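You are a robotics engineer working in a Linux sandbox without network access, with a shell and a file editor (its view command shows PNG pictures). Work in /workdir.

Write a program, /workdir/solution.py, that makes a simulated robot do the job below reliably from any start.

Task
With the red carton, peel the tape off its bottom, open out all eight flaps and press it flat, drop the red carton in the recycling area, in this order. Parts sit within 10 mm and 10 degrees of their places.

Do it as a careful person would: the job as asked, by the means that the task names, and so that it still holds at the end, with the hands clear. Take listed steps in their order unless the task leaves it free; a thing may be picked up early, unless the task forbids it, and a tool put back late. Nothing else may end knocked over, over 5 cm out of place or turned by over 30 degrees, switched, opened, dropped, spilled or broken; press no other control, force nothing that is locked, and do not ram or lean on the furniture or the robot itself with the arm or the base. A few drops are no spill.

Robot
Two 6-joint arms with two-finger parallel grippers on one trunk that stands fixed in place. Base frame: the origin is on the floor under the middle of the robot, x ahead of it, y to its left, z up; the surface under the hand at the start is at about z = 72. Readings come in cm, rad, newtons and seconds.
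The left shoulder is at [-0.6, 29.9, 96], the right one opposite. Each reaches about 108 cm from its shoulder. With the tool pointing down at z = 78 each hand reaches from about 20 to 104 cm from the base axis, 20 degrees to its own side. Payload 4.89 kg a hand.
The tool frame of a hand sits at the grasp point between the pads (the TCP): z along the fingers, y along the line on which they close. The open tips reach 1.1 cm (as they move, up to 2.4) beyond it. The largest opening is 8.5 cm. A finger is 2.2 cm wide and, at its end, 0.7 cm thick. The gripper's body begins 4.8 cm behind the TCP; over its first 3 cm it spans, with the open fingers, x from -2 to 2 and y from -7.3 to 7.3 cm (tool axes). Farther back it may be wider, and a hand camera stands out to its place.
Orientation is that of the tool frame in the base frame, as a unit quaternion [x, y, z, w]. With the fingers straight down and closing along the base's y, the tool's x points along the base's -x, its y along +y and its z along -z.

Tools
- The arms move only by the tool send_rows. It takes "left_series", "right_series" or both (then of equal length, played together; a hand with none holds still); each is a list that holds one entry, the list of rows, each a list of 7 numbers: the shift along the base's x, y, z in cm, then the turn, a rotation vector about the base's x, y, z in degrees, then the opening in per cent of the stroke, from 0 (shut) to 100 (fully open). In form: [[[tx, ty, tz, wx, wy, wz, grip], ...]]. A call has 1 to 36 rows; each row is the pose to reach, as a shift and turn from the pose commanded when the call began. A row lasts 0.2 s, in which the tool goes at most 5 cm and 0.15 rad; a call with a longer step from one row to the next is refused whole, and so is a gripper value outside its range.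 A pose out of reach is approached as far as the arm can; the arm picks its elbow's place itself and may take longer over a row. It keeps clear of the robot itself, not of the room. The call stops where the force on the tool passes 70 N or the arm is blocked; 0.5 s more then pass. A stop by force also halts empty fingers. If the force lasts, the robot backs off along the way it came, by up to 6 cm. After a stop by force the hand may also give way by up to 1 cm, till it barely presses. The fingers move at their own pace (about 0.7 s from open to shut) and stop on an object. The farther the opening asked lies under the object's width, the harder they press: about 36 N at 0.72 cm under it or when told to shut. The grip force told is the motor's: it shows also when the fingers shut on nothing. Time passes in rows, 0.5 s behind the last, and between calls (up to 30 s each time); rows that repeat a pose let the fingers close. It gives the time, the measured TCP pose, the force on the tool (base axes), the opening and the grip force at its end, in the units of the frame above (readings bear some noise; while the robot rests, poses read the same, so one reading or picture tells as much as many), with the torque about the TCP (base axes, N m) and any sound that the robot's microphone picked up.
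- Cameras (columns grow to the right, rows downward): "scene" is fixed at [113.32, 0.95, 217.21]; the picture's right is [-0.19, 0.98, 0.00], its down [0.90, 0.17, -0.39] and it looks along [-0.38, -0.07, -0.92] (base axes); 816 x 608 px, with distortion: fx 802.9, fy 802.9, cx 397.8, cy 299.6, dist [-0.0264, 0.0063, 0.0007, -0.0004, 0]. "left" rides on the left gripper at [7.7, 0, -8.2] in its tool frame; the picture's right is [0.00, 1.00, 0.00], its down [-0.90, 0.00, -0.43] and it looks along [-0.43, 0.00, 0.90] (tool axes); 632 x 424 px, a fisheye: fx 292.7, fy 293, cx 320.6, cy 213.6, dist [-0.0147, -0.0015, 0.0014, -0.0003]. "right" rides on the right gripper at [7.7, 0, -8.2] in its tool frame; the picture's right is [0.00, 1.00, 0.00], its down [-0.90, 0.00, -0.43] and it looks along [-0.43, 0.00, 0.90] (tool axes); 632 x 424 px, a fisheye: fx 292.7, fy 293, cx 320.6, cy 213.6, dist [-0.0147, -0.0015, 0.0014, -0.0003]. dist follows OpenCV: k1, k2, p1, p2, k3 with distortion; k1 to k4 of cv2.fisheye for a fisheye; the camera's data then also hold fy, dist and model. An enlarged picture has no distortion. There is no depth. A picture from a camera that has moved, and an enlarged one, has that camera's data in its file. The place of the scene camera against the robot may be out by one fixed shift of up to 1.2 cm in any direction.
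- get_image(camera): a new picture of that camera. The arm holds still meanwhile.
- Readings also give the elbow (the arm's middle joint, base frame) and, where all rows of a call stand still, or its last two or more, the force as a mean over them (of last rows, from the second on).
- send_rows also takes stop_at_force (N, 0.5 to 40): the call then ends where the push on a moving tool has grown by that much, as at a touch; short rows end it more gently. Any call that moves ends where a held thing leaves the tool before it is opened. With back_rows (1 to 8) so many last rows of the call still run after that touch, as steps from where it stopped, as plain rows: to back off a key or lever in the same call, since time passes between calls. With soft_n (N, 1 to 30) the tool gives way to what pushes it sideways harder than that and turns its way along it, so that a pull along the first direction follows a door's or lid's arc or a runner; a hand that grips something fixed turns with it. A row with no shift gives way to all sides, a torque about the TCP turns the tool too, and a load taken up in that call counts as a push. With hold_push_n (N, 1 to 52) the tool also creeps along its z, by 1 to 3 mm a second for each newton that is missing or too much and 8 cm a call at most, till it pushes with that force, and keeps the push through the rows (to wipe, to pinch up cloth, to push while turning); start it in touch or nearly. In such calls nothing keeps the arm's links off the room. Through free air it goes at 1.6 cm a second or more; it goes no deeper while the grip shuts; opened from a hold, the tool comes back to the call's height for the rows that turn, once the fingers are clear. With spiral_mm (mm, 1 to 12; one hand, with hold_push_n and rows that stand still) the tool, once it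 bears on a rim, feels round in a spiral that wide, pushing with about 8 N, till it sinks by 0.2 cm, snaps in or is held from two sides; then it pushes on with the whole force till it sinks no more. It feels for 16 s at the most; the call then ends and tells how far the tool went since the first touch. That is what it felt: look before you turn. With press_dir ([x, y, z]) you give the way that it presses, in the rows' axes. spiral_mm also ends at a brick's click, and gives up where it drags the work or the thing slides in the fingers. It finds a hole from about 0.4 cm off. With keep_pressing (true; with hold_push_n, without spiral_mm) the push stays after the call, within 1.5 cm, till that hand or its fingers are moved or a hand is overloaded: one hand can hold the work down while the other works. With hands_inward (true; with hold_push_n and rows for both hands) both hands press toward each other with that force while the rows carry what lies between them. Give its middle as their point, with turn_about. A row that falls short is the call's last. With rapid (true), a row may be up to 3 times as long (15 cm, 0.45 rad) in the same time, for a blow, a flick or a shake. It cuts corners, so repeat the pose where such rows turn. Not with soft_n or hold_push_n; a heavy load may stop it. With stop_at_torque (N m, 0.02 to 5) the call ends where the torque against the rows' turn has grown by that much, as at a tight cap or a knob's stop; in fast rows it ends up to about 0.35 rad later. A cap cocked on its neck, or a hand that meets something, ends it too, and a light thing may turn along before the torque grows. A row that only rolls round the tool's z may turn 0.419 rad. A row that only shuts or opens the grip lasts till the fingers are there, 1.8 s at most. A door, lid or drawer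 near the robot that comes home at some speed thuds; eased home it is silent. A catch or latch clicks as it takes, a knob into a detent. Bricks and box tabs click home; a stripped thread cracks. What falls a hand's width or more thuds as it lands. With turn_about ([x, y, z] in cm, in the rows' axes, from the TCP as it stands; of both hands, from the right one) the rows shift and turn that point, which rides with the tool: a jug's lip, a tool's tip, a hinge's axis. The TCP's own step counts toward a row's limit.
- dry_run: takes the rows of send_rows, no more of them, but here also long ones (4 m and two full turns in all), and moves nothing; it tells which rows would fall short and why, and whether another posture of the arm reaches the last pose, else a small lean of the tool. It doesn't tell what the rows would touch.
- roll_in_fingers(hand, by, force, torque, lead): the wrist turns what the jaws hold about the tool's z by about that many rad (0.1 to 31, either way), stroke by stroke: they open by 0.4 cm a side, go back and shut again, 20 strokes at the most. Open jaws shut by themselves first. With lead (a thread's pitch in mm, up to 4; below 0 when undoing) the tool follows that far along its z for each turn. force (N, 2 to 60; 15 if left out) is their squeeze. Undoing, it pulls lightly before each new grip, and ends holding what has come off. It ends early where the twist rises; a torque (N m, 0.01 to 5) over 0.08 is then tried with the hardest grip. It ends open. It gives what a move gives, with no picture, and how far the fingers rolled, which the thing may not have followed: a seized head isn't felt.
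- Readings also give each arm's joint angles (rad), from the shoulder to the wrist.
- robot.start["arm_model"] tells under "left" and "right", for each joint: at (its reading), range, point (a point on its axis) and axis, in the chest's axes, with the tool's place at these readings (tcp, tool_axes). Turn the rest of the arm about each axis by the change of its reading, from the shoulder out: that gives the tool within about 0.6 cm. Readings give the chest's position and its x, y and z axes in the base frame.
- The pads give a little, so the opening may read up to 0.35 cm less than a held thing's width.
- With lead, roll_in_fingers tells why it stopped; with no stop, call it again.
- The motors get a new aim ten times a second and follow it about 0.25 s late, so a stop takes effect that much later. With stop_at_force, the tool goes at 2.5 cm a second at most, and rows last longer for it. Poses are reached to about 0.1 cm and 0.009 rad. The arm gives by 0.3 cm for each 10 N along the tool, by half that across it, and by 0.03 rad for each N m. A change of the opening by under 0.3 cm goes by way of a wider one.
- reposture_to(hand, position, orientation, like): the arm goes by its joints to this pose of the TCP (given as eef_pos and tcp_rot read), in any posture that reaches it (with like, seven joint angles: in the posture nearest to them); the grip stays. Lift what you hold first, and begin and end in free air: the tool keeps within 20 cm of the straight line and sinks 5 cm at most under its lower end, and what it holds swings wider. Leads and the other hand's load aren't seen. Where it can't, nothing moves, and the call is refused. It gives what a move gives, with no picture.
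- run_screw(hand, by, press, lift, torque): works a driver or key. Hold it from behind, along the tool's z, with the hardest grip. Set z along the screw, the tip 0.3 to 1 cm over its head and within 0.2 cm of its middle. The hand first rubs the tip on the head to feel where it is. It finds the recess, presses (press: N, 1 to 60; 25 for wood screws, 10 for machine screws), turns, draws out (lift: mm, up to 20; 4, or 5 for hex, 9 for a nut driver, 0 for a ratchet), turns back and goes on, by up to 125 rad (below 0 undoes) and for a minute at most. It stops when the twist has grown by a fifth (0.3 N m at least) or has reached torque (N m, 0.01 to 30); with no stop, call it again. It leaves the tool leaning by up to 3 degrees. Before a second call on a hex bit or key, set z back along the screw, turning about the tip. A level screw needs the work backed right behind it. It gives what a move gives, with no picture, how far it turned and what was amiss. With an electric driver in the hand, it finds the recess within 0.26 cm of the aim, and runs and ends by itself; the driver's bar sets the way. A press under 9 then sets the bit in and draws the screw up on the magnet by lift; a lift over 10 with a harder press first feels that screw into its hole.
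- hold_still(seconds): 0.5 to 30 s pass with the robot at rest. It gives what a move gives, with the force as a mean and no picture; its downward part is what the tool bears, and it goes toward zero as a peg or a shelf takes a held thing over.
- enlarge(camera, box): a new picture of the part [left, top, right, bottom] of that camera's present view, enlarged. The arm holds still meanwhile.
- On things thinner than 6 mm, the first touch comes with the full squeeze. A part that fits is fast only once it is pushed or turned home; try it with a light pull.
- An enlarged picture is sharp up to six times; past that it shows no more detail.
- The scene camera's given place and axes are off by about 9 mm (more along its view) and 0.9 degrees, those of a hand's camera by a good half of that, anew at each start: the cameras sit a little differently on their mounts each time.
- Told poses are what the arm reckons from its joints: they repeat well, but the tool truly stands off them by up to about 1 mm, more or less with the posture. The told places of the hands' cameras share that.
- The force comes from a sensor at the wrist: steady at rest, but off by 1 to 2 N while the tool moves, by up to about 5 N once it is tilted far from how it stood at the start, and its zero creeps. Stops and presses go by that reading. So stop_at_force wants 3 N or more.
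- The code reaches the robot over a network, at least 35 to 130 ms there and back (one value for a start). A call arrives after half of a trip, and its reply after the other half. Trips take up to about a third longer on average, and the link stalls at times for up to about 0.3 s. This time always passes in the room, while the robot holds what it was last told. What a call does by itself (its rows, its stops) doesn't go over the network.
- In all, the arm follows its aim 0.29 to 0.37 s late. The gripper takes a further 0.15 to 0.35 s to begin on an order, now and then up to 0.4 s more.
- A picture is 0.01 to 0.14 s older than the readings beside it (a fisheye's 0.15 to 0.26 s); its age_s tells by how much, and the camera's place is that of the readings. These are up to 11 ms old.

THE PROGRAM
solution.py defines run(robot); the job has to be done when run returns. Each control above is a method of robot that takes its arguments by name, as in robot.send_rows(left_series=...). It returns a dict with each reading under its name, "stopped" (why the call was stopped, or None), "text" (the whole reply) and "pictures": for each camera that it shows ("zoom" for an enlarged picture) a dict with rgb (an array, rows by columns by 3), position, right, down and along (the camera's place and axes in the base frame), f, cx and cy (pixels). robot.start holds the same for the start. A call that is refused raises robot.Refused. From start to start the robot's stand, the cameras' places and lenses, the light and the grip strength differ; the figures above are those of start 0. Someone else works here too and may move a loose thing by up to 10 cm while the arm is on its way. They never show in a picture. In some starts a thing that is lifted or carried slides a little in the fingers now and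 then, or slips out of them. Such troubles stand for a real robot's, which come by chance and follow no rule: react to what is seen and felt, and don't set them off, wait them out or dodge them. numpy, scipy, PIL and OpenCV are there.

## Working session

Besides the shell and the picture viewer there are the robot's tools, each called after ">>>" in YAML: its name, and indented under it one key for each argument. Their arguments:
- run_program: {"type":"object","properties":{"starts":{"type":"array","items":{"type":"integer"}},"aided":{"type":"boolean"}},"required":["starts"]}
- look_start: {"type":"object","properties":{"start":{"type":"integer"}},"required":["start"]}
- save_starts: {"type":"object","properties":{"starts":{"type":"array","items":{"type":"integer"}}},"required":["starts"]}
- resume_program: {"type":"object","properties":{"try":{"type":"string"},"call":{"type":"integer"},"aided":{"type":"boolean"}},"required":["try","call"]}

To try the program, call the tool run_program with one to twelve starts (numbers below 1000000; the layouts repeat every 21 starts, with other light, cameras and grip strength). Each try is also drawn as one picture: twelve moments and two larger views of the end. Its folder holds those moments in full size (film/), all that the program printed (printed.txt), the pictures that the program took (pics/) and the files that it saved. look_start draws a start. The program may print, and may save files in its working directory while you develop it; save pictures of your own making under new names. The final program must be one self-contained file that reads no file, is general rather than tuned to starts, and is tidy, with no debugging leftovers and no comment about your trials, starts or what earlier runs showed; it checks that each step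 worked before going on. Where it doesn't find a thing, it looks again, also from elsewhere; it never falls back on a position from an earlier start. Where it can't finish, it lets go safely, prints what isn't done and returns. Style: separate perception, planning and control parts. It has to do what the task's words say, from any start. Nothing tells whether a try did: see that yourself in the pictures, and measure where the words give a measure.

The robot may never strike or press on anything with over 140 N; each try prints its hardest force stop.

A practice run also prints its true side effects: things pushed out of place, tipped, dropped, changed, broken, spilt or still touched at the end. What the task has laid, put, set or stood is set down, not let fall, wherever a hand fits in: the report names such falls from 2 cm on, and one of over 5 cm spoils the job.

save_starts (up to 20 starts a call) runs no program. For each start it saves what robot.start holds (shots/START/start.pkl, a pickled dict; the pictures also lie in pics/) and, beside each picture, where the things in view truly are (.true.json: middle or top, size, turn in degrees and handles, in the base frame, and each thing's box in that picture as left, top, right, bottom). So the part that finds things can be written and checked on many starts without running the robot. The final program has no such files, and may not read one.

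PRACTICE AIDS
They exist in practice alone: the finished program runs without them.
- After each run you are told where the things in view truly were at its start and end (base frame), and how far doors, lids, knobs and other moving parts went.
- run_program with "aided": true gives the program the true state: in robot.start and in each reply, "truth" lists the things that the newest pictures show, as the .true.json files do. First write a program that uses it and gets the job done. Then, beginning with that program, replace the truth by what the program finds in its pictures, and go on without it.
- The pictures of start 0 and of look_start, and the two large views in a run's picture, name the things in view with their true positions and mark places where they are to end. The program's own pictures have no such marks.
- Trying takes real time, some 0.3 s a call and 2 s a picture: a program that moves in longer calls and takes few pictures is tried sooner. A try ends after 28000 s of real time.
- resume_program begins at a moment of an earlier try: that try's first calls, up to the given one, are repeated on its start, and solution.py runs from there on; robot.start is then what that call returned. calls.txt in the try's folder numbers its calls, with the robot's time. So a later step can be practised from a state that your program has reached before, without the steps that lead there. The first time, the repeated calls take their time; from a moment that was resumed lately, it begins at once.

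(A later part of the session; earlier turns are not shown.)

>>> run_program:
  starts: [9,10,11,12,13,14,15,16,17,18,19,20]
  aided: true

```text
start 9: the program ran to its end; ended at 354 s after 195 calls; force stops 0; side effects: none; picture: runs/028_start9/film.png
truly, at the start (base frame, cm): red carton middle [59.0, -21.0, 80.8], turned -87.0 degrees; recycling area top [88.5, 12.0, 72.0], turned -90.0 degrees; red carton top front flap middle [55.2, -21.2, 91.9], turned to -53.3 degrees (shut 90.0, open 0.0); red carton top right flap middle [72.5, -26.3, 92.4], turned to 51.2 degrees (shut 90.0, open 0.0); red carton top left flap middle [71.9, -12.9, 93.7], turned to 27.4 degrees (shut 90.0, open 0.0); red carton side panel middle [72.7, -30.0, 80.8], turned to -0.0 degrees (shut 0.0, open 88.0)
truly, at the end (base frame, cm): red carton middle [100.9, 11.0, 72.7], turned -1.0 degrees; recycling area top [88.5, 12.0, 72.0], turned -90.0 degrees; green-marked carton top front flap middle [88.3, -43.9, 95.6], turned to -1.0 degrees (shut 90.0, open 0.0)
truly, parts that move: red carton top front flap turns from 90 (shut) to 0 (open) degrees: -53.3 at the start, -54.8 to 0.3 on the way, -1.8 at the end; red carton top right flap turns from 90 (shut) to 0 (open) degrees: 51.2 at the start, -0.1 to 51.4 on the way, 1.6 at the end; red carton top left flap turns from 90 (shut) to 0 (open) degrees: 27.4 at the start, -90.2 to 27.4 on the way, 0.1 at the end; red carton side panel turns from 0 (shut) to 88 (open) degrees: -0 at the start, -1.2 to 88.5 on the way, 88.5 at the end; green-marked carton top front flap turns from 90 (shut) to 0 (open) degrees: -1 at the start, -1 to -1 on the way, -1 at the end; red carton far side panel turns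 from 0 (shut) to 88 (open) degrees: 0 at the start, -1.2 to 88.5 on the way, 88.5 at the end; red carton top back flap turns from 90 (shut) to 0 (open) degrees: -28.7 at the start, -29.3 to -0 on the way, -0 at the end; green-marked carton top left flap turns from 90 (shut) to 0 (open) degrees: 3 at the start, 3 to 3 on the way, 3 at the end
The red carton lies flat in the recycling area.

start 10: the program ran to its end; ended at 359 s after 197 calls; force stops 0; side effects: none; picture: runs/028_start10/film.png
truly, at the start (base frame, cm): red carton middle [54.0, -11.0, 80.8], turned -87.0 degrees; recycling area top [83.5, 22.0, 72.0], turned -90.0 degrees; red carton top right flap middle [67.5, -16.3, 92.4], turned to 51.2 degrees (shut 90.0, open 0.0); green-marked carton top front flap middle [83.2, -33.9, 95.6], turned to -1.0 degrees (shut 90.0, open 0.0); red carton top front flap middle [50.2, -11.2, 91.9], turned to -53.3 degrees (shut 90.0, open 0.0); red carton side panel middle [67.7, -20.0, 80.8], turned to -0.0 degrees (shut 0.0, open 88.0); red carton top left flap middle [66.9, -2.9, 93.7], turned to 27.4 degrees (shut 90.0, open 0.0); foil-lined carton top front flap middle [83.4, -50.5, 90.6], turned to -35.0 degrees (shut 90.0, open 0.0); green-marked carton middle [83.3, -34.0, 82.2], turned -94.0 degrees; red carton top back flap middle [82.8, -9.7, 93.3], turned to -28.7 degrees (shut 90.0, open 0.0); green-marked carton top right flap middle [95.3, -42.4, 96.0], turned to 1.0 degrees (shut 90.0, open 0.0); green-marked carton top left flap middle [96.3, -27.1, 96.0], turned to 3.0 degrees (shut 90.0, open 0.0); red carton bottom front flap middle [58.8, -10.8, 72.5], turned to 89.9 degrees (shut 90.0, open 0.0); foil-lined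 carton middle [85.4, -50.6, 80.1], turned -93.0 degrees; red carton end panel middle [80.5, -9.7, 80.7], turned to 0.0 degrees (shut 0.0, open 88.0); red carton far side panel middle [66.8, -0.7, 80.8], turned to 0.0 degrees (shut 0.0, open 88.0)
truly, at the end (base frame, cm): red carton middle [97.0, 20.5, 72.7], turned -1.0 degrees; recycling area top [83.5, 22.0, 72.0], turned -90.0 degrees; green-marked carton top front flap middle [83.2, -33.9, 95.6], turned to -1.0 degrees (shut 90.0, open 0.0)
truly, parts that move: red carton top right flap turns from 90 (shut) to 0 (open) degrees: 51.2 at the start, -0.1 to 51.7 on the way, 0.9 at the end; green-marked carton top front flap turns from 90 (shut) to 0 (open) degrees: -1 at the start, -1 to -1 on the way, -1 at the end; red carton top front flap turns from 90 (shut) to 0 (open) degrees: -53.3 at the start, -56 to 0.3 on the way, -0.9 at the end; red carton side panel turns from 0 (shut) to 88 (open) degrees: -0 at the start, -1.6 to 88.5 on the way, 88.5 at the end; red carton top left flap turns from 90 (shut) to 0 (open) degrees: 27.4 at the start, -90.8 to 27.4 on the way, 0.1 at the end; foil-lined carton top front flap turns from 90 (shut) to 0 (open) degrees: -35 at the start, -35 to -35 on the way, -35 at the end; red carton top back flap turns from 90 (shut) to 0 (open) degrees: -28.7 at the start, -29.7 to -0 on the way, -0 at the end; green-marked carton top right flap turns from 90 (shut) to 0 (open) degrees: 1 at the start, 1 to 1 on the way, 1 at the end
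The red carton lies flat in the recycling area.

start 11: the program ran to its end; ended at 348 s after 195 calls; force stops 0; side effects: none; picture: runs/028_start11/film.png
truly, at the start (base frame, cm): red carton middle [64.0, -21.0, 80.8], turned -87.0 degrees; recycling area top [93.5, 12.0, 72.0], turned -90.0 degrees; red carton top front flap middle [60.2, -21.2, 91.9], turned to -53.3 degrees (shut 90.0, open 0.0); red carton top right flap middle [77.5, -26.3, 92.4], turned to 51.2 degrees (shut 90.0, open 0.0); red carton top left flap middle [76.9, -12.9, 93.7], turned to 27.4 degrees (shut 90.0, open 0.0); red carton side panel middle [77.7, -30.0, 80.8], turned to -0.0 degrees (shut 0.0, open 88.0); red carton bottom front flap middle [68.8, -20.8, 72.5], turned to 89.9 degrees (shut 90.0, open 0.0)
truly, at the end (base frame, cm): red carton middle [106.3, 12.4, 72.7], turned 0.0 degrees; recycling area top [93.5, 12.0, 72.0], turned -90.0 degrees; green-marked carton top front flap middle [93.3, -43.9, 95.6], turned to -1.0 degrees (shut 90.0, open 0.0)
truly, parts that move: red carton top front flap turns from 90 (shut) to 0 (open) degrees: -53.3 at the start, -54.6 to 0.3 on the way, -1.3 at the end; red carton top right flap turns from 90 (shut) to 0 (open) degrees: 51.2 at the start, -0.1 to 51.4 on the way, 1 at the end; red carton top left flap turns from 90 (shut) to 0 (open) degrees: 27.4 at the start, -89.7 to 27.4 on the way, 0.1 at the end; red carton side panel turns from 0 (shut) to 88 (open) degrees: -0 at the start, -1.4 to 88.5 on the way, 88.5 at the end; red carton bottom front flap turns from 90 (shut) to 0 (open) degrees: 89.9 at the start, -5.4 to 91.3 on the way, -0.1 at the end; red carton top back flap turns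 from 90 (shut) to 0 (open) degrees: -28.7 at the start, -29.4 to -0 on the way, -0 at the end; red carton far side panel turns from 0 (shut) to 88 (open) degrees: 0 at the start, -1.4 to 88.5 on the way, 88.5 at the end; green-marked carton top front flap turns from 90 (shut) to 0 (open) degrees: -1 at the start, -1 to -1 on the way, -1 at the end
The red carton lies flat in the recycling area.

start 12: the program ran to its end; ended at 357 s after 195 calls; force stops 0; side effects: none; picture: runs/028_start12/film.png
truly, at the start (base frame, cm): red carton middle [59.0, -21.0, 80.8], turned -87.0 degrees; recycling area top [88.5, 12.0, 72.0], turned -90.0 degrees; red carton top front flap middle [55.2, -21.2, 91.9], turned to -53.3 degrees (shut 90.0, open 0.0); red carton top right flap middle [72.5, -26.3, 92.4], turned to 51.2 degrees (shut 90.0, open 0.0); green-marked carton top front flap middle [88.3, -43.9, 95.6], turned to -1.0 degrees (shut 90.0, open 0.0); red carton side panel middle [72.7, -30.0, 80.8], turned to -0.0 degrees (shut 0.0, open 88.0); foil-lined carton top front flap middle [88.4, -60.5, 90.6], turned to -35.0 degrees (shut 90.0, open 0.0); red carton top left flap middle [71.9, -12.9, 93.7], turned to 27.4 degrees (shut 90.0, open 0.0); green-marked carton middle [88.3, -43.9, 82.2], turned -93.0 degrees
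truly, at the end (base frame, cm): red carton middle [101.4, 11.1, 72.7], turned 0.0 degrees; recycling area top [88.5, 12.0, 72.0], turned -90.0 degrees; green-marked carton top front flap middle [88.3, -43.9, 95.6], turned to -1.0 degrees (shut 90.0, open 0.0)
truly, parts that move: red carton top front flap turns from 90 (shut) to 0 (open) degrees: -53.3 at the start, -56 to 0.3 on the way, -2.1 at the end; red carton top right flap turns from 90 (shut) to 0 (open) degrees: 51.2 at the start, -0 to 51.6 on the way, 1.9 at the end; green-marked carton top front flap turns from 90 (shut) to 0 (open) degrees: -1 at the start, -1 to -1 on the way, -1 at the end; red carton side panel turns from 0 (shut) to 88 (open) degrees: -0 at the start, -1.4 to 88.5 on the way, 88.5 at the end; foil-lined carton top front flap turns from 90 (shut) to 0 (open) degrees: -35 at the start, -35 to -35 on the way, -35 at the end; red carton top left flap turns from 90 (shut) to 0 (open) degrees: 27.4 at the start, -89.7 to 27.4 on the way, 0.1 at the end; red carton far side panel turns from 0 (shut) to 88 (open) degrees: 0 at the start, -1.4 to 88.5 on the way, 88.5 at the end; red carton top back flap turns from 90 (shut) to 0 (open) degrees: -28.7 at the start, -30.1 to -0 on the way, -0 at the end
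The red carton lies flat in the recycling area.

start 13: the program ran to its end; ended at 347 s after 195 calls; force stops 0; side effects: none; picture: runs/028_start13/film.png
truly, at the start (base frame, cm): red carton middle [54.0, -11.0, 80.8], turned -87.0 degrees; recycling area top [83.5, 22.0, 72.0], turned -90.0 degrees; red carton top front flap middle [50.2, -11.2, 91.9], turned to -53.3 degrees (shut 90.0, open 0.0); red carton top right flap middle [67.5, -16.3, 92.4], turned to 51.2 degrees (shut 90.0, open 0.0); red carton top left flap middle [66.9, -2.9, 93.7], turned to 27.4 degrees (shut 90.0, open 0.0); red carton side panel middle [67.7, -20.0, 80.8], turned to -0.0 degrees (shut 0.0, open 88.0); green-marked carton top front flap middle [83.2, -33.9, 95.6], turned to -1.0 degrees (shut 90.0, open 0.0); red carton top back flap middle [82.8, -9.7, 93.3], turned to -28.7 degrees (shut 90.0, open 0.0); red carton far side panel middle [66.8, -0.7, 80.8], turned to 0.0 degrees (shut 0.0, open 88.0); red carton bottom front flap middle [58.8, -10.8, 72.5], turned to 89.9 degrees (shut 90.0, open 0.0); red carton bottom right flap middle [67.5, -15.3, 72.2], turned to 90.2 degrees (shut 90.0, open 0.0); red carton end panel middle [80.5, -9.7, 80.7], turned to 0.0 degrees (shut 0.0, open 88.0); red carton tape length middle [67.2, -10.4, 72.0], turned to 0.4 degrees (shut 0.0, open 165.0)
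truly, at the end (base frame, cm): red carton middle [96.7, 22.0, 72.7], turned 0.0 degrees; recycling area top [83.5, 22.0, 72.0], turned -90.0 degrees; green-marked carton top front flap middle [83.2, -33.9, 95.6], turned to -1.0 degrees (shut 90.0, open 0.0)
truly, parts that move: red carton top front flap turns from 90 (shut) to 0 (open) degrees: -53.3 at the start, -55 to 0.3 on the way, -1.4 at the end; red carton top right flap turns from 90 (shut) to 0 (open) degrees: 51.2 at the start, -0.1 to 51.4 on the way, 1.1 at the end; red carton top left flap turns from 90 (shut) to 0 (open) degrees: 27.4 at the start, -91.1 to 27.4 on the way, 0.1 at the end; red carton side panel turns from 0 (shut) to 88 (open) degrees: -0 at the start, -2.1 to 88.5 on the way, 88.5 at the end; green-marked carton top front flap turns from 90 (shut) to 0 (open) degrees: -1 at the start, -1 to -1 on the way, -1 at the end; red carton top back flap turns from 90 (shut) to 0 (open) degrees: -28.7 at the start, -29.5 to -0 on the way, -0 at the end; red carton far side panel turns from 0 (shut) to 88 (open) degrees: 0 at the start, -2.1 to 88.5 on the way, 88.5 at the end; red carton bottom front flap turns from 90 (shut) to 0 (open) degrees: 89.9 at the start, -5.3 to 90.2 on the way, -0 at the end
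The red carton lies flat in the recycling area.

start 14: the program ran to its end; ended at 354 s after 195 calls; force stops 0; side effects: none; picture: runs/028_start14/film.png
truly, at the start (base frame, cm): red carton middle [64.0, -21.0, 80.8], turned -87.0 degrees; recycling area top [93.5, 12.0, 72.0], turned -90.0 degrees; red carton top front flap middle [60.2, -21.2, 91.9], turned to -53.3 degrees (shut 90.0, open 0.0); red carton top right flap middle [77.5, -26.3, 92.4], turned to 51.2 degrees (shut 90.0, open 0.0); green-marked carton top front flap middle [93.3, -43.9, 95.6], turned to -1.0 degrees (shut 90.0, open 0.0); red carton side panel middle [77.7, -30.0, 80.8], turned to -0.0 degrees (shut 0.0, open 88.0); red carton top left flap middle [76.9, -12.9, 93.7], turned to 27.4 degrees (shut 90.0, open 0.0); foil-lined carton top front flap middle [93.4, -60.5, 90.6], turned to -35.0 degrees (shut 90.0, open 0.0); red carton top back flap middle [92.8, -19.6, 93.3], turned to -28.7 degrees (shut 90.0, open 0.0); green-marked carton middle [93.3, -43.9, 82.2], turned -93.0 degrees
truly, at the end (base frame, cm): red carton middle [106.7, 11.7, 72.7], turned 0.0 degrees; recycling area top [93.5, 12.0, 72.0], turned -90.0 degrees; green-marked carton top front flap middle [93.3, -43.9, 95.6], turned to -1.0 degrees (shut 90.0, open 0.0)
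truly, parts that move: red carton top front flap turns from 90 (shut) to 0 (open) degrees: -53.3 at the start, -57.1 to 0.3 on the way, -1.5 at the end; red carton top right flap turns from 90 (shut) to 0 (open) degrees: 51.2 at the start, -0.1 to 52.9 on the way, 1.3 at the end; green-marked carton top front flap turns from 90 (shut) to 0 (open) degrees: -1 at the start, -1 to -1 on the way, -1 at the end; red carton side panel turns from 0 (shut) to 88 (open) degrees: -0 at the start, -1.7 to 88.5 on the way, 88.5 at the end; red carton top left flap turns from 90 (shut) to 0 (open) degrees: 27.4 at the start, -91.8 to 27.4 on the way, 0.1 at the end; foil-lined carton top front flap turns from 90 (shut) to 0 (open) degrees: -35 at the start, -35 to -35 on the way, -35 at the end; red carton top back flap turns from 90 (shut) to 0 (open) degrees: -28.7 at the start, -30.4 to -0 on the way, -0 at the end; red carton far side panel turns from 0 (shut) to 88 (open) degrees: 0 at the start, -1.7 to 88.5 on the way, 88.5 at the end
The red carton lies flat in the recycling area.

start 15: the program ran to its end; ended at 231 s after 113 calls; force stops 0; side effects: none; picture: runs/028_start15/film.png
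truly, at the start (base frame, cm): red carton middle [64.0, -21.0, 80.8], turned -87.0 degrees; recycling area top [93.5, 12.0, 72.0], turned -90.0 degrees; red carton top front flap middle [60.2, -21.2, 91.9], turned to -53.3 degrees (shut 90.0, open 0.0); red carton top right flap middle [77.5, -26.3, 92.4], turned to 51.2 degrees (shut 90.0, open 0.0); red carton top left flap middle [76.9, -12.9, 93.7], turned to 27.4 degrees (shut 90.0, open 0.0); red carton side panel middle [77.7, -30.0, 80.8], turned to -0.0 degrees (shut 0.0, open 88.0); red carton far side panel middle [76.8, -10.8, 80.8], turned to 0.0 degrees (shut 0.0, open 88.0); red carton bottom front flap middle [68.8, -20.8, 72.5], turned to 89.9 degrees (shut 90.0, open 0.0); red carton top back flap middle [92.7, -19.7, 93.3], turned to -28.7 degrees (shut 90.0, open 0.0); green-marked carton top front flap middle [93.2, -44.0, 95.6], turned to -1.0 degrees (shut 90.0, open 0.0)
truly, at the end (base frame, cm): red carton middle [84.1, -27.6, 81.8], turned -178.0 degrees; recycling area top [93.5, 12.0, 72.0], turned -90.0 degrees; red carton far side panel middle [74.4, -18.5, 91.4], turned to -0.0 degrees (shut 0.0, open 88.0); red carton end panel middle [64.6, -9.6, 81.8], turned to -0.0 degrees (shut 0.0, open 88.0); red carton top left flap middle [83.3, -8.9, 89.8], turned to 19.7 degrees (shut 90.0, open 0.0); red carton tape middle [60.7, -11.8, 81.8], turned 29.0 degrees; red carton tape length middle [60.1, -14.2, 81.8], turned to 96.0 degrees (shut 0.0, open 165.0); red carton bottom left flap middle [68.5, -24.9, 86.7], turned to 90.0 degrees (shut 90.0, open 0.0); red carton tape length middle [60.0, -17.2, 81.8], turned to -89.9 degrees (shut 0.0, open 165.0); red carton bottom back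 flap middle [62.6, -18.8, 81.8], turned to 89.9 degrees (shut 90.0, open 0.0); red carton tape length middle [62.8, -19.8, 81.8], turned to -0.1 degrees (shut 0.0, open 165.0); red carton top back flap middle [71.5, 1.2, 81.8], turned to -29.1 degrees (shut 90.0, open 0.0); red carton tape length middle [65.6, -22.4, 81.8], turned to 0.1 degrees (shut 0.0, open 165.0); red carton tape length middle [68.4, -25.0, 81.8], turned to -0.1 degrees (shut 0.0, open 165.0); red carton bottom right flap middle [68.5, -24.9, 76.9], turned to 90.0 degrees (shut 90.0, open 0.0); red carton top right flap middle [82.5, -9.8, 75.6], turned to 46.2 degrees (shut 90.0, open 0.0)
truly, parts that move: red carton top front flap turns from 90 (shut) to 0 (open) degrees: -53.3 at the start, -55.7 to -53.3 on the way, -54.7 at the end; red carton top right flap turns from 90 (shut) to 0 (open) degrees: 51.2 at the start, 46.2 to 52.3 on the way, 46.2 at the end; red carton top left flap turns from 90 (shut) to 0 (open) degrees: 27.4 at the start, -89.5 to 27.4 on the way, 19.7 at the end; red carton side panel turns from 0 (shut) to 88 (open) degrees: -0 at the start, -0 to -0 on the way, 0 at the end; red carton far side panel turns from 0 (shut) to 88 (open) degrees: 0 at the start, 0 to 0 on the way, -0 at the end; red carton bottom front flap turns from 90 (shut) to 0 (open) degrees: 89.9 at the start, 89.7 to 89.9 on the way, 89.7 at the end; red carton top back flap turns from 90 (shut) to 0 (open) degrees: -28.7 at the start, -30.1 to -28.7 on the way, -29.1 at the end; green-marked carton top front flap turns from 90 (shut) to 0 (open) degrees: -1 at the start, -1 to -1 on the way, -1 at the end
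Setback in peel_tape: the tape slipped from the fingers
Setback in peel_tape: the tape slipped from the fingers
Setback in peel_tape: the tape slipped from the fingers
Setback in peel_tape: the tape slipped from the fingers
Not done: peeling the tape off; opening the bottom flaps; folding the carton; pressing it flat; carrying it to the recycling area; placing it wholly i

start 16: the program ran to its end; ended at 344 s after 195 calls; force stops 0; side effects: none; picture: runs/028_start16/film.png
truly, at the start (base frame, cm): red carton middle [64.0, -21.0, 80.8], turned -87.0 degrees; recycling area top [93.5, 12.0, 72.0], turned -90.0 degrees; red carton top front flap middle [60.2, -21.2, 91.9], turned to -53.3 degrees (shut 90.0, open 0.0); red carton top right flap middle [77.5, -26.3, 92.4], turned to 51.2 degrees (shut 90.0, open 0.0); red carton top left flap middle [76.9, -12.9, 93.7], turned to 27.4 degrees (shut 90.0, open 0.0); red carton side panel middle [77.7, -30.0, 80.8], turned to -0.0 degrees (shut 0.0, open 88.0); red carton tape length middle [65.7, -20.9, 72.0], turned to -0.1 degrees (shut 0.0, open 165.0); red carton bottom front flap middle [68.8, -20.8, 72.5], turned to 89.9 degrees (shut 90.0, open 0.0); red carton far side panel middle [76.8, -10.8, 80.8], turned to 0.0 degrees (shut 0.0, open 88.0); green-marked carton top front flap middle [93.2, -44.0, 95.6], turned to -1.0 degrees (shut 90.0, open 0.0); red carton top back flap middle [92.7, -19.7, 93.3], turned to -28.7 degrees (shut 90.0, open 0.0); red carton bottom right flap middle [77.5, -25.3, 72.2], turned to 90.2 degrees (shut 90.0, open 0.0); red carton tape length middle [77.2, -20.4, 72.0], turned to 0.4 degrees (shut 0.0, open 165.0)
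truly, at the end (base frame, cm): red carton middle [105.6, 11.5, 72.7], turned 0.0 degrees; recycling area top [93.5, 12.0, 72.0], turned -90.0 degrees; green-marked carton top front flap middle [93.2, -44.0, 95.6], turned to -1.0 degrees (shut 90.0, open 0.0)
truly, parts that move: red carton top front flap turns from 90 (shut) to 0 (open) degrees: -53.3 at the start, -56.2 to 0.3 on the way, -1.4 at the end; red carton top right flap turns from 90 (shut) to 0 (open) degrees: 51.2 at the start, -0.1 to 52.3 on the way, 1.2 at the end; red carton top left flap turns from 90 (shut) to 0 (open) degrees: 27.4 at the start, -89.8 to 27.4 on the way, 0.1 at the end; red carton side panel turns from 0 (shut) to 88 (open) degrees: -0 at the start, -1 to 88.5 on the way, 88.5 at the end; red carton tape length turns from 0 (shut) to 165 (open) degrees: -0.1 at the start, -0.1 to -0.1 on the way, -0.1 at the end; red carton bottom front flap turns from 90 (shut) to 0 (open) degrees: 89.9 at the start, -5.1 to 90.3 on the way, 0 at the end; red carton far side panel turns from 0 (shut) to 88 (open) degrees: 0 at the start, -1 to 88.5 on the way, 88.5 at the end; green-marked carton top front flap turns from 90 (shut) to 0 (open) degrees: -1 at the start, -1 to -1 on the way, -1 at the end
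The red carton lies flat in the recycling area.

start 17: the program ran to its end; ended at 352 s after 195 calls; force stops 0; side effects: none; picture: runs/028_start17/film.png
truly, at the start (base frame, cm): red carton middle [64.0, -21.0, 80.8], turned -87.0 degrees; recycling area top [93.5, 12.0, 72.0], turned -90.0 degrees; red carton top front flap middle [60.2, -21.2, 91.9], turned to -53.3 degrees (shut 90.0, open 0.0); red carton top right flap middle [77.5, -26.3, 92.4], turned to 51.2 degrees (shut 90.0, open 0.0); green-marked carton top front flap middle [93.3, -43.9, 95.6], turned to -1.0 degrees (shut 90.0, open 0.0); red carton side panel middle [77.7, -30.0, 80.8], turned to -0.0 degrees (shut 0.0, open 88.0); red carton top left flap middle [76.9, -12.9, 93.7], turned to 27.4 degrees (shut 90.0, open 0.0)
truly, at the end (base frame, cm): red carton middle [106.0, 12.0, 72.7], turned 0.0 degrees; recycling area top [93.5, 12.0, 72.0], turned -90.0 degrees; green-marked carton top front flap middle [93.3, -43.9, 95.6], turned to -1.0 degrees (shut 90.0, open 0.0)
truly, parts that move: red carton top front flap turns from 90 (shut) to 0 (open) degrees: -53.3 at the start, -55.2 to 0.3 on the way, -1 at the end; red carton top right flap turns from 90 (shut) to 0 (open) degrees: 51.2 at the start, -0.1 to 51.5 on the way, 1 at the end; green-marked carton top front flap turns from 90 (shut) to 0 (open) degrees: -1 at the start, -1 to -1 on the way, -1 at the end; red carton side panel turns from 0 (shut) to 88 (open) degrees: -0 at the start, -1.4 to 88.5 on the way, 88.5 at the end; red carton top left flap turns from 90 (shut) to 0 (open) degrees: 27.4 at the start, -91.1 to 27.4 on the way, 0.1 at the end; red carton top back flap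 turns from 90 (shut) to 0 (open) degrees: -28.7 at the start, -29.5 to -0 on the way, -0 at the end; red carton far side panel turns from 0 (shut) to 88 (open) degrees: 0 at the start, -1.5 to 88.5 on the way, 88.5 at the end; red carton bottom front flap turns from 90 (shut) to 0 (open) degrees: 89.9 at the start, -5.3 to 91.5 on the way, -0.1 at the end
The red carton lies flat in the recycling area.

start 18: the program ran to its end; ended at 355 s after 195 calls; force stops 0; side effects: none; picture: runs/028_start18/film.png
truly, at the start (base frame, cm): red carton middle [64.0, -21.0, 80.8], turned -87.0 degrees; recycling area top [93.5, 12.0, 72.0], turned -90.0 degrees; red carton top front flap middle [60.2, -21.2, 91.9], turned to -53.3 degrees (shut 90.0, open 0.0); red carton top right flap middle [77.5, -26.3, 92.4], turned to 51.2 degrees (shut 90.0, open 0.0); red carton top left flap middle [76.9, -12.9, 93.7], turned to 27.4 degrees (shut 90.0, open 0.0); red carton side panel middle [77.7, -30.0, 80.8], turned to -0.0 degrees (shut 0.0, open 88.0)
truly, at the end (base frame, cm): red carton middle [105.9, 12.0, 72.7], turned 1.0 degrees; recycling area top [93.5, 12.0, 72.0], turned -90.0 degrees; green-marked carton top front flap middle [93.2, -44.0, 95.6], turned to -1.0 degrees (shut 90.0, open 0.0)
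truly, parts that move: red carton top front flap turns from 90 (shut) to 0 (open) degrees: -53.3 at the start, -55.6 to 0.2 on the way, -1.3 at the end; red carton top right flap turns from 90 (shut) to 0 (open) degrees: 51.2 at the start, -0 to 51.7 on the way, 1.2 at the end; red carton top left flap turns from 90 (shut) to 0 (open) degrees: 27.4 at the start, -90.6 to 27.4 on the way, 0.1 at the end; red carton side panel turns from 0 (shut) to 88 (open) degrees: -0 at the start, -1.4 to 88.5 on the way, 88.5 at the end; red carton top back flap turns from 90 (shut) to 0 (open) degrees: -28.7 at the start, -29.6 to -0 on the way, -0 at the end; red carton far side panel turns from 0 (shut) to 88 (open) degrees: 0 at the start, -1.4 to 88.5 on the way, 88.5 at the end; green-marked carton top front flap turns from 90 (shut) to 0 (open) degrees: -1 at the start, -1 to -1 on the way, -1 at the end; red carton bottom front flap turns from 90 (shut) to 0 (open) degrees: 89.9 at the start, -5.3 to 90.3 on the way, 0 at the end
The red carton lies flat in the recycling area.

start 19: the program ran to its end; ended at 347 s after 195 calls; force stops 0; side effects: none; picture: runs/028_start19/film.png
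truly, at the start (base frame, cm): red carton middle [64.0, -21.0, 80.8], turned -87.0 degrees; recycling area top [93.5, 12.0, 72.0], turned -90.0 degrees; red carton top right flap middle [77.5, -26.3, 92.4], turned to 51.2 degrees (shut 90.0, open 0.0); red carton top front flap middle [60.2, -21.2, 91.9], turned to -53.3 degrees (shut 90.0, open 0.0); green-marked carton top front flap middle [93.3, -43.9, 95.6], turned to -1.0 degrees (shut 90.0, open 0.0); red carton side panel middle [77.7, -30.0, 80.8], turned to -0.0 degrees (shut 0.0, open 88.0); red carton top left flap middle [76.9, -12.9, 93.7], turned to 27.4 degrees (shut 90.0, open 0.0); foil-lined carton top front flap middle [93.4, -60.5, 90.6], turned to -35.0 degrees (shut 90.0, open 0.0); red carton top back flap middle [92.8, -19.6, 93.3], turned to -28.7 degrees (shut 90.0, open 0.0); green-marked carton middle [93.3, -43.9, 82.2], turned -93.0 degrees; red carton far side panel middle [76.8, -10.7, 80.8], turned to 0.0 degrees (shut 0.0, open 88.0); red carton bottom front flap middle [68.8, -20.8, 72.5], turned to 89.9 degrees (shut 90.0, open 0.0)
truly, at the end (base frame, cm): red carton middle [105.5, 11.7, 72.7], turned 0.0 degrees; recycling area top [93.5, 12.0, 72.0], turned -90.0 degrees; green-marked carton top front flap middle [93.3, -43.9, 95.6], turned to -1.0 degrees (shut 90.0, open 0.0)
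truly, parts that move: red carton top right flap turns from 90 (shut) to 0 (open) degrees: 51.2 at the start, -0 to 51.7 on the way, 1.6 at the end; red carton top front flap turns from 90 (shut) to 0 (open) degrees: -53.3 at the start, -54.7 to 0.3 on the way, -1.8 at the end; green-marked carton top front flap turns from 90 (shut) to 0 (open) degrees: -1 at the start, -1 to -1 on the way, -1 at the end; red carton side panel turns from 0 (shut) to 88 (open) degrees: -0 at the start, -1.4 to 88.5 on the way, 88.5 at the end; red carton top left flap turns from 90 (shut) to 0 (open) degrees: 27.4 at the start, -89.8 to 27.4 on the way, 0.1 at the end; foil-lined carton top front flap turns from 90 (shut) to 0 (open) degrees: -35 at the start, -35 to -35 on the way, -35 at the end; red carton top back flap turns from 90 (shut) to 0 (open) degrees: -28.7 at the start, -29.7 to -0 on the way, -0 at the end; red carton far side panel turns from 0 (shut) to 88 (open) degrees: 0 at the start, -1.4 to 88.5 on the way, 88.5 at the end
The red carton lies flat in the recycling area.

start 20: the program ran to its end; ended at 462 s after 209 calls; force stops 0; side effects: none; picture: runs/028_start20/film.png
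truly, at the start (base frame, cm): red carton middle [64.0, -21.0, 80.8], turned -87.0 degrees; recycling area top [93.5, 12.0, 72.0], turned -90.0 degrees; red carton top front flap middle [60.2, -21.2, 91.9], turned to -53.3 degrees (shut 90.0, open 0.0); red carton top right flap middle [77.5, -26.3, 92.4], turned to 51.2 degrees (shut 90.0, open 0.0); red carton top left flap middle [76.9, -12.9, 93.7], turned to 27.4 degrees (shut 90.0, open 0.0); red carton side panel middle [77.7, -30.0, 80.8], turned to -0.0 degrees (shut 0.0, open 88.0); green-marked carton top front flap middle [93.2, -44.0, 95.6], turned to -1.0 degrees (shut 90.0, open 0.0); red carton top back flap middle [92.7, -19.7, 93.3], turned to -28.7 degrees (shut 90.0, open 0.0); red carton tape length middle [65.7, -20.9, 72.0], turned to -0.1 degrees (shut 0.0, open 165.0); red carton bottom front flap middle [68.8, -20.8, 72.5], turned to 89.9 degrees (shut 90.0, open 0.0); red carton far side panel middle [76.8, -10.8, 80.8], turned to 0.0 degrees (shut 0.0, open 88.0)
truly, at the end (base frame, cm): red carton middle [81.9, -27.6, 81.8], turned -43.0 degrees; recycling area top [93.5, 12.0, 72.0], turned -90.0 degrees; red carton far side panel middle [72.1, -18.6, 91.4], turned to 0.1 degrees (shut 0.0, open 88.0); red carton bottom left flap middle [63.1, -28.4, 91.8], turned to -4.5 degrees (shut 90.0, open 0.0); red carton top left flap middle [80.9, -9.0, 89.6], turned to 23.1 degrees (shut 90.0, open 0.0); red carton end panel middle [62.3, -9.7, 81.8], turned to -0.1 degrees (shut 0.0, open 88.0); red carton bottom back flap middle [61.4, -17.1, 81.8], turned to 116.1 degrees (shut 90.0, open 0.0); red carton top back flap middle [69.2, 1.1, 81.8], turned to -28.1 degrees (shut 90.0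, open 0.0); red carton bottom front flap middle [73.5, -29.8, 81.8], turned to 101.5 degrees (shut 90.0, open 0.0); red carton top right flap middle [80.4, -9.6, 75.2], turned to 40.4 degrees (shut 90.0, open 0.0); red carton side panel middle [72.1, -18.6, 72.1], turned to 0.1 degrees (shut 0.0, open 88.0); red carton bottom right flap middle [63.2, -28.4, 73.4], turned to 15.0 degrees (shut 90.0, open 0.0); red carton top front flap middle [92.2, -22.0, 81.8], turned to -53.6 degrees (shut 90.0, open 0.0)
truly, parts that move: red carton top front flap turns from 90 (shut) to 0 (open) degrees: -53.3 at the start, -55 to -53.3 on the way, -53.6 at the end; red carton top right flap turns from 90 (shut) to 0 (open) degrees: 51.2 at the start, 40.4 to 51.8 on the way, 40.4 at the end; red carton top left flap turns from 90 (shut) to 0 (open) degrees: 27.4 at the start, -90.4 to 27.4 on the way, 23.1 at the end; red carton side panel turns from 0 (shut) to 88 (open) degrees: -0 at the start, -0.8 to 0.1 on the way, 0.1 at the end; green-marked carton top front flap turns from 90 (shut) to 0 (open) degrees: -1 at the start, -1 to -1 on the way, -1 at the end; red carton top back flap turns from 90 (shut) to 0 (open) degrees: -28.7 at the start, -29.7 to -28.1 on the way, -28.1 at the end; red carton tape length turns from 0 (shut) to 165 (open) degrees: -0.1 at the start, -45.2 to -0.1 on the way, -45.2 at the end; red carton bottom front flap turns from 90 (shut) to 0 (open) degrees: 89.9 at the start, 89.7 to 170 on the way, 101.5 at the end
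Setback in open_flaps: the bottom front flap did not open
Setback in open_flaps: the bottom front flap did not open
Setback in open_flaps: the bottom front flap did not open
Setback in open_flaps: the bottom front flap did not open
Not done: opening the bottom flaps; folding the carton; pressing it flat; carrying it to the recycling area; placing it wholly inside that area
```

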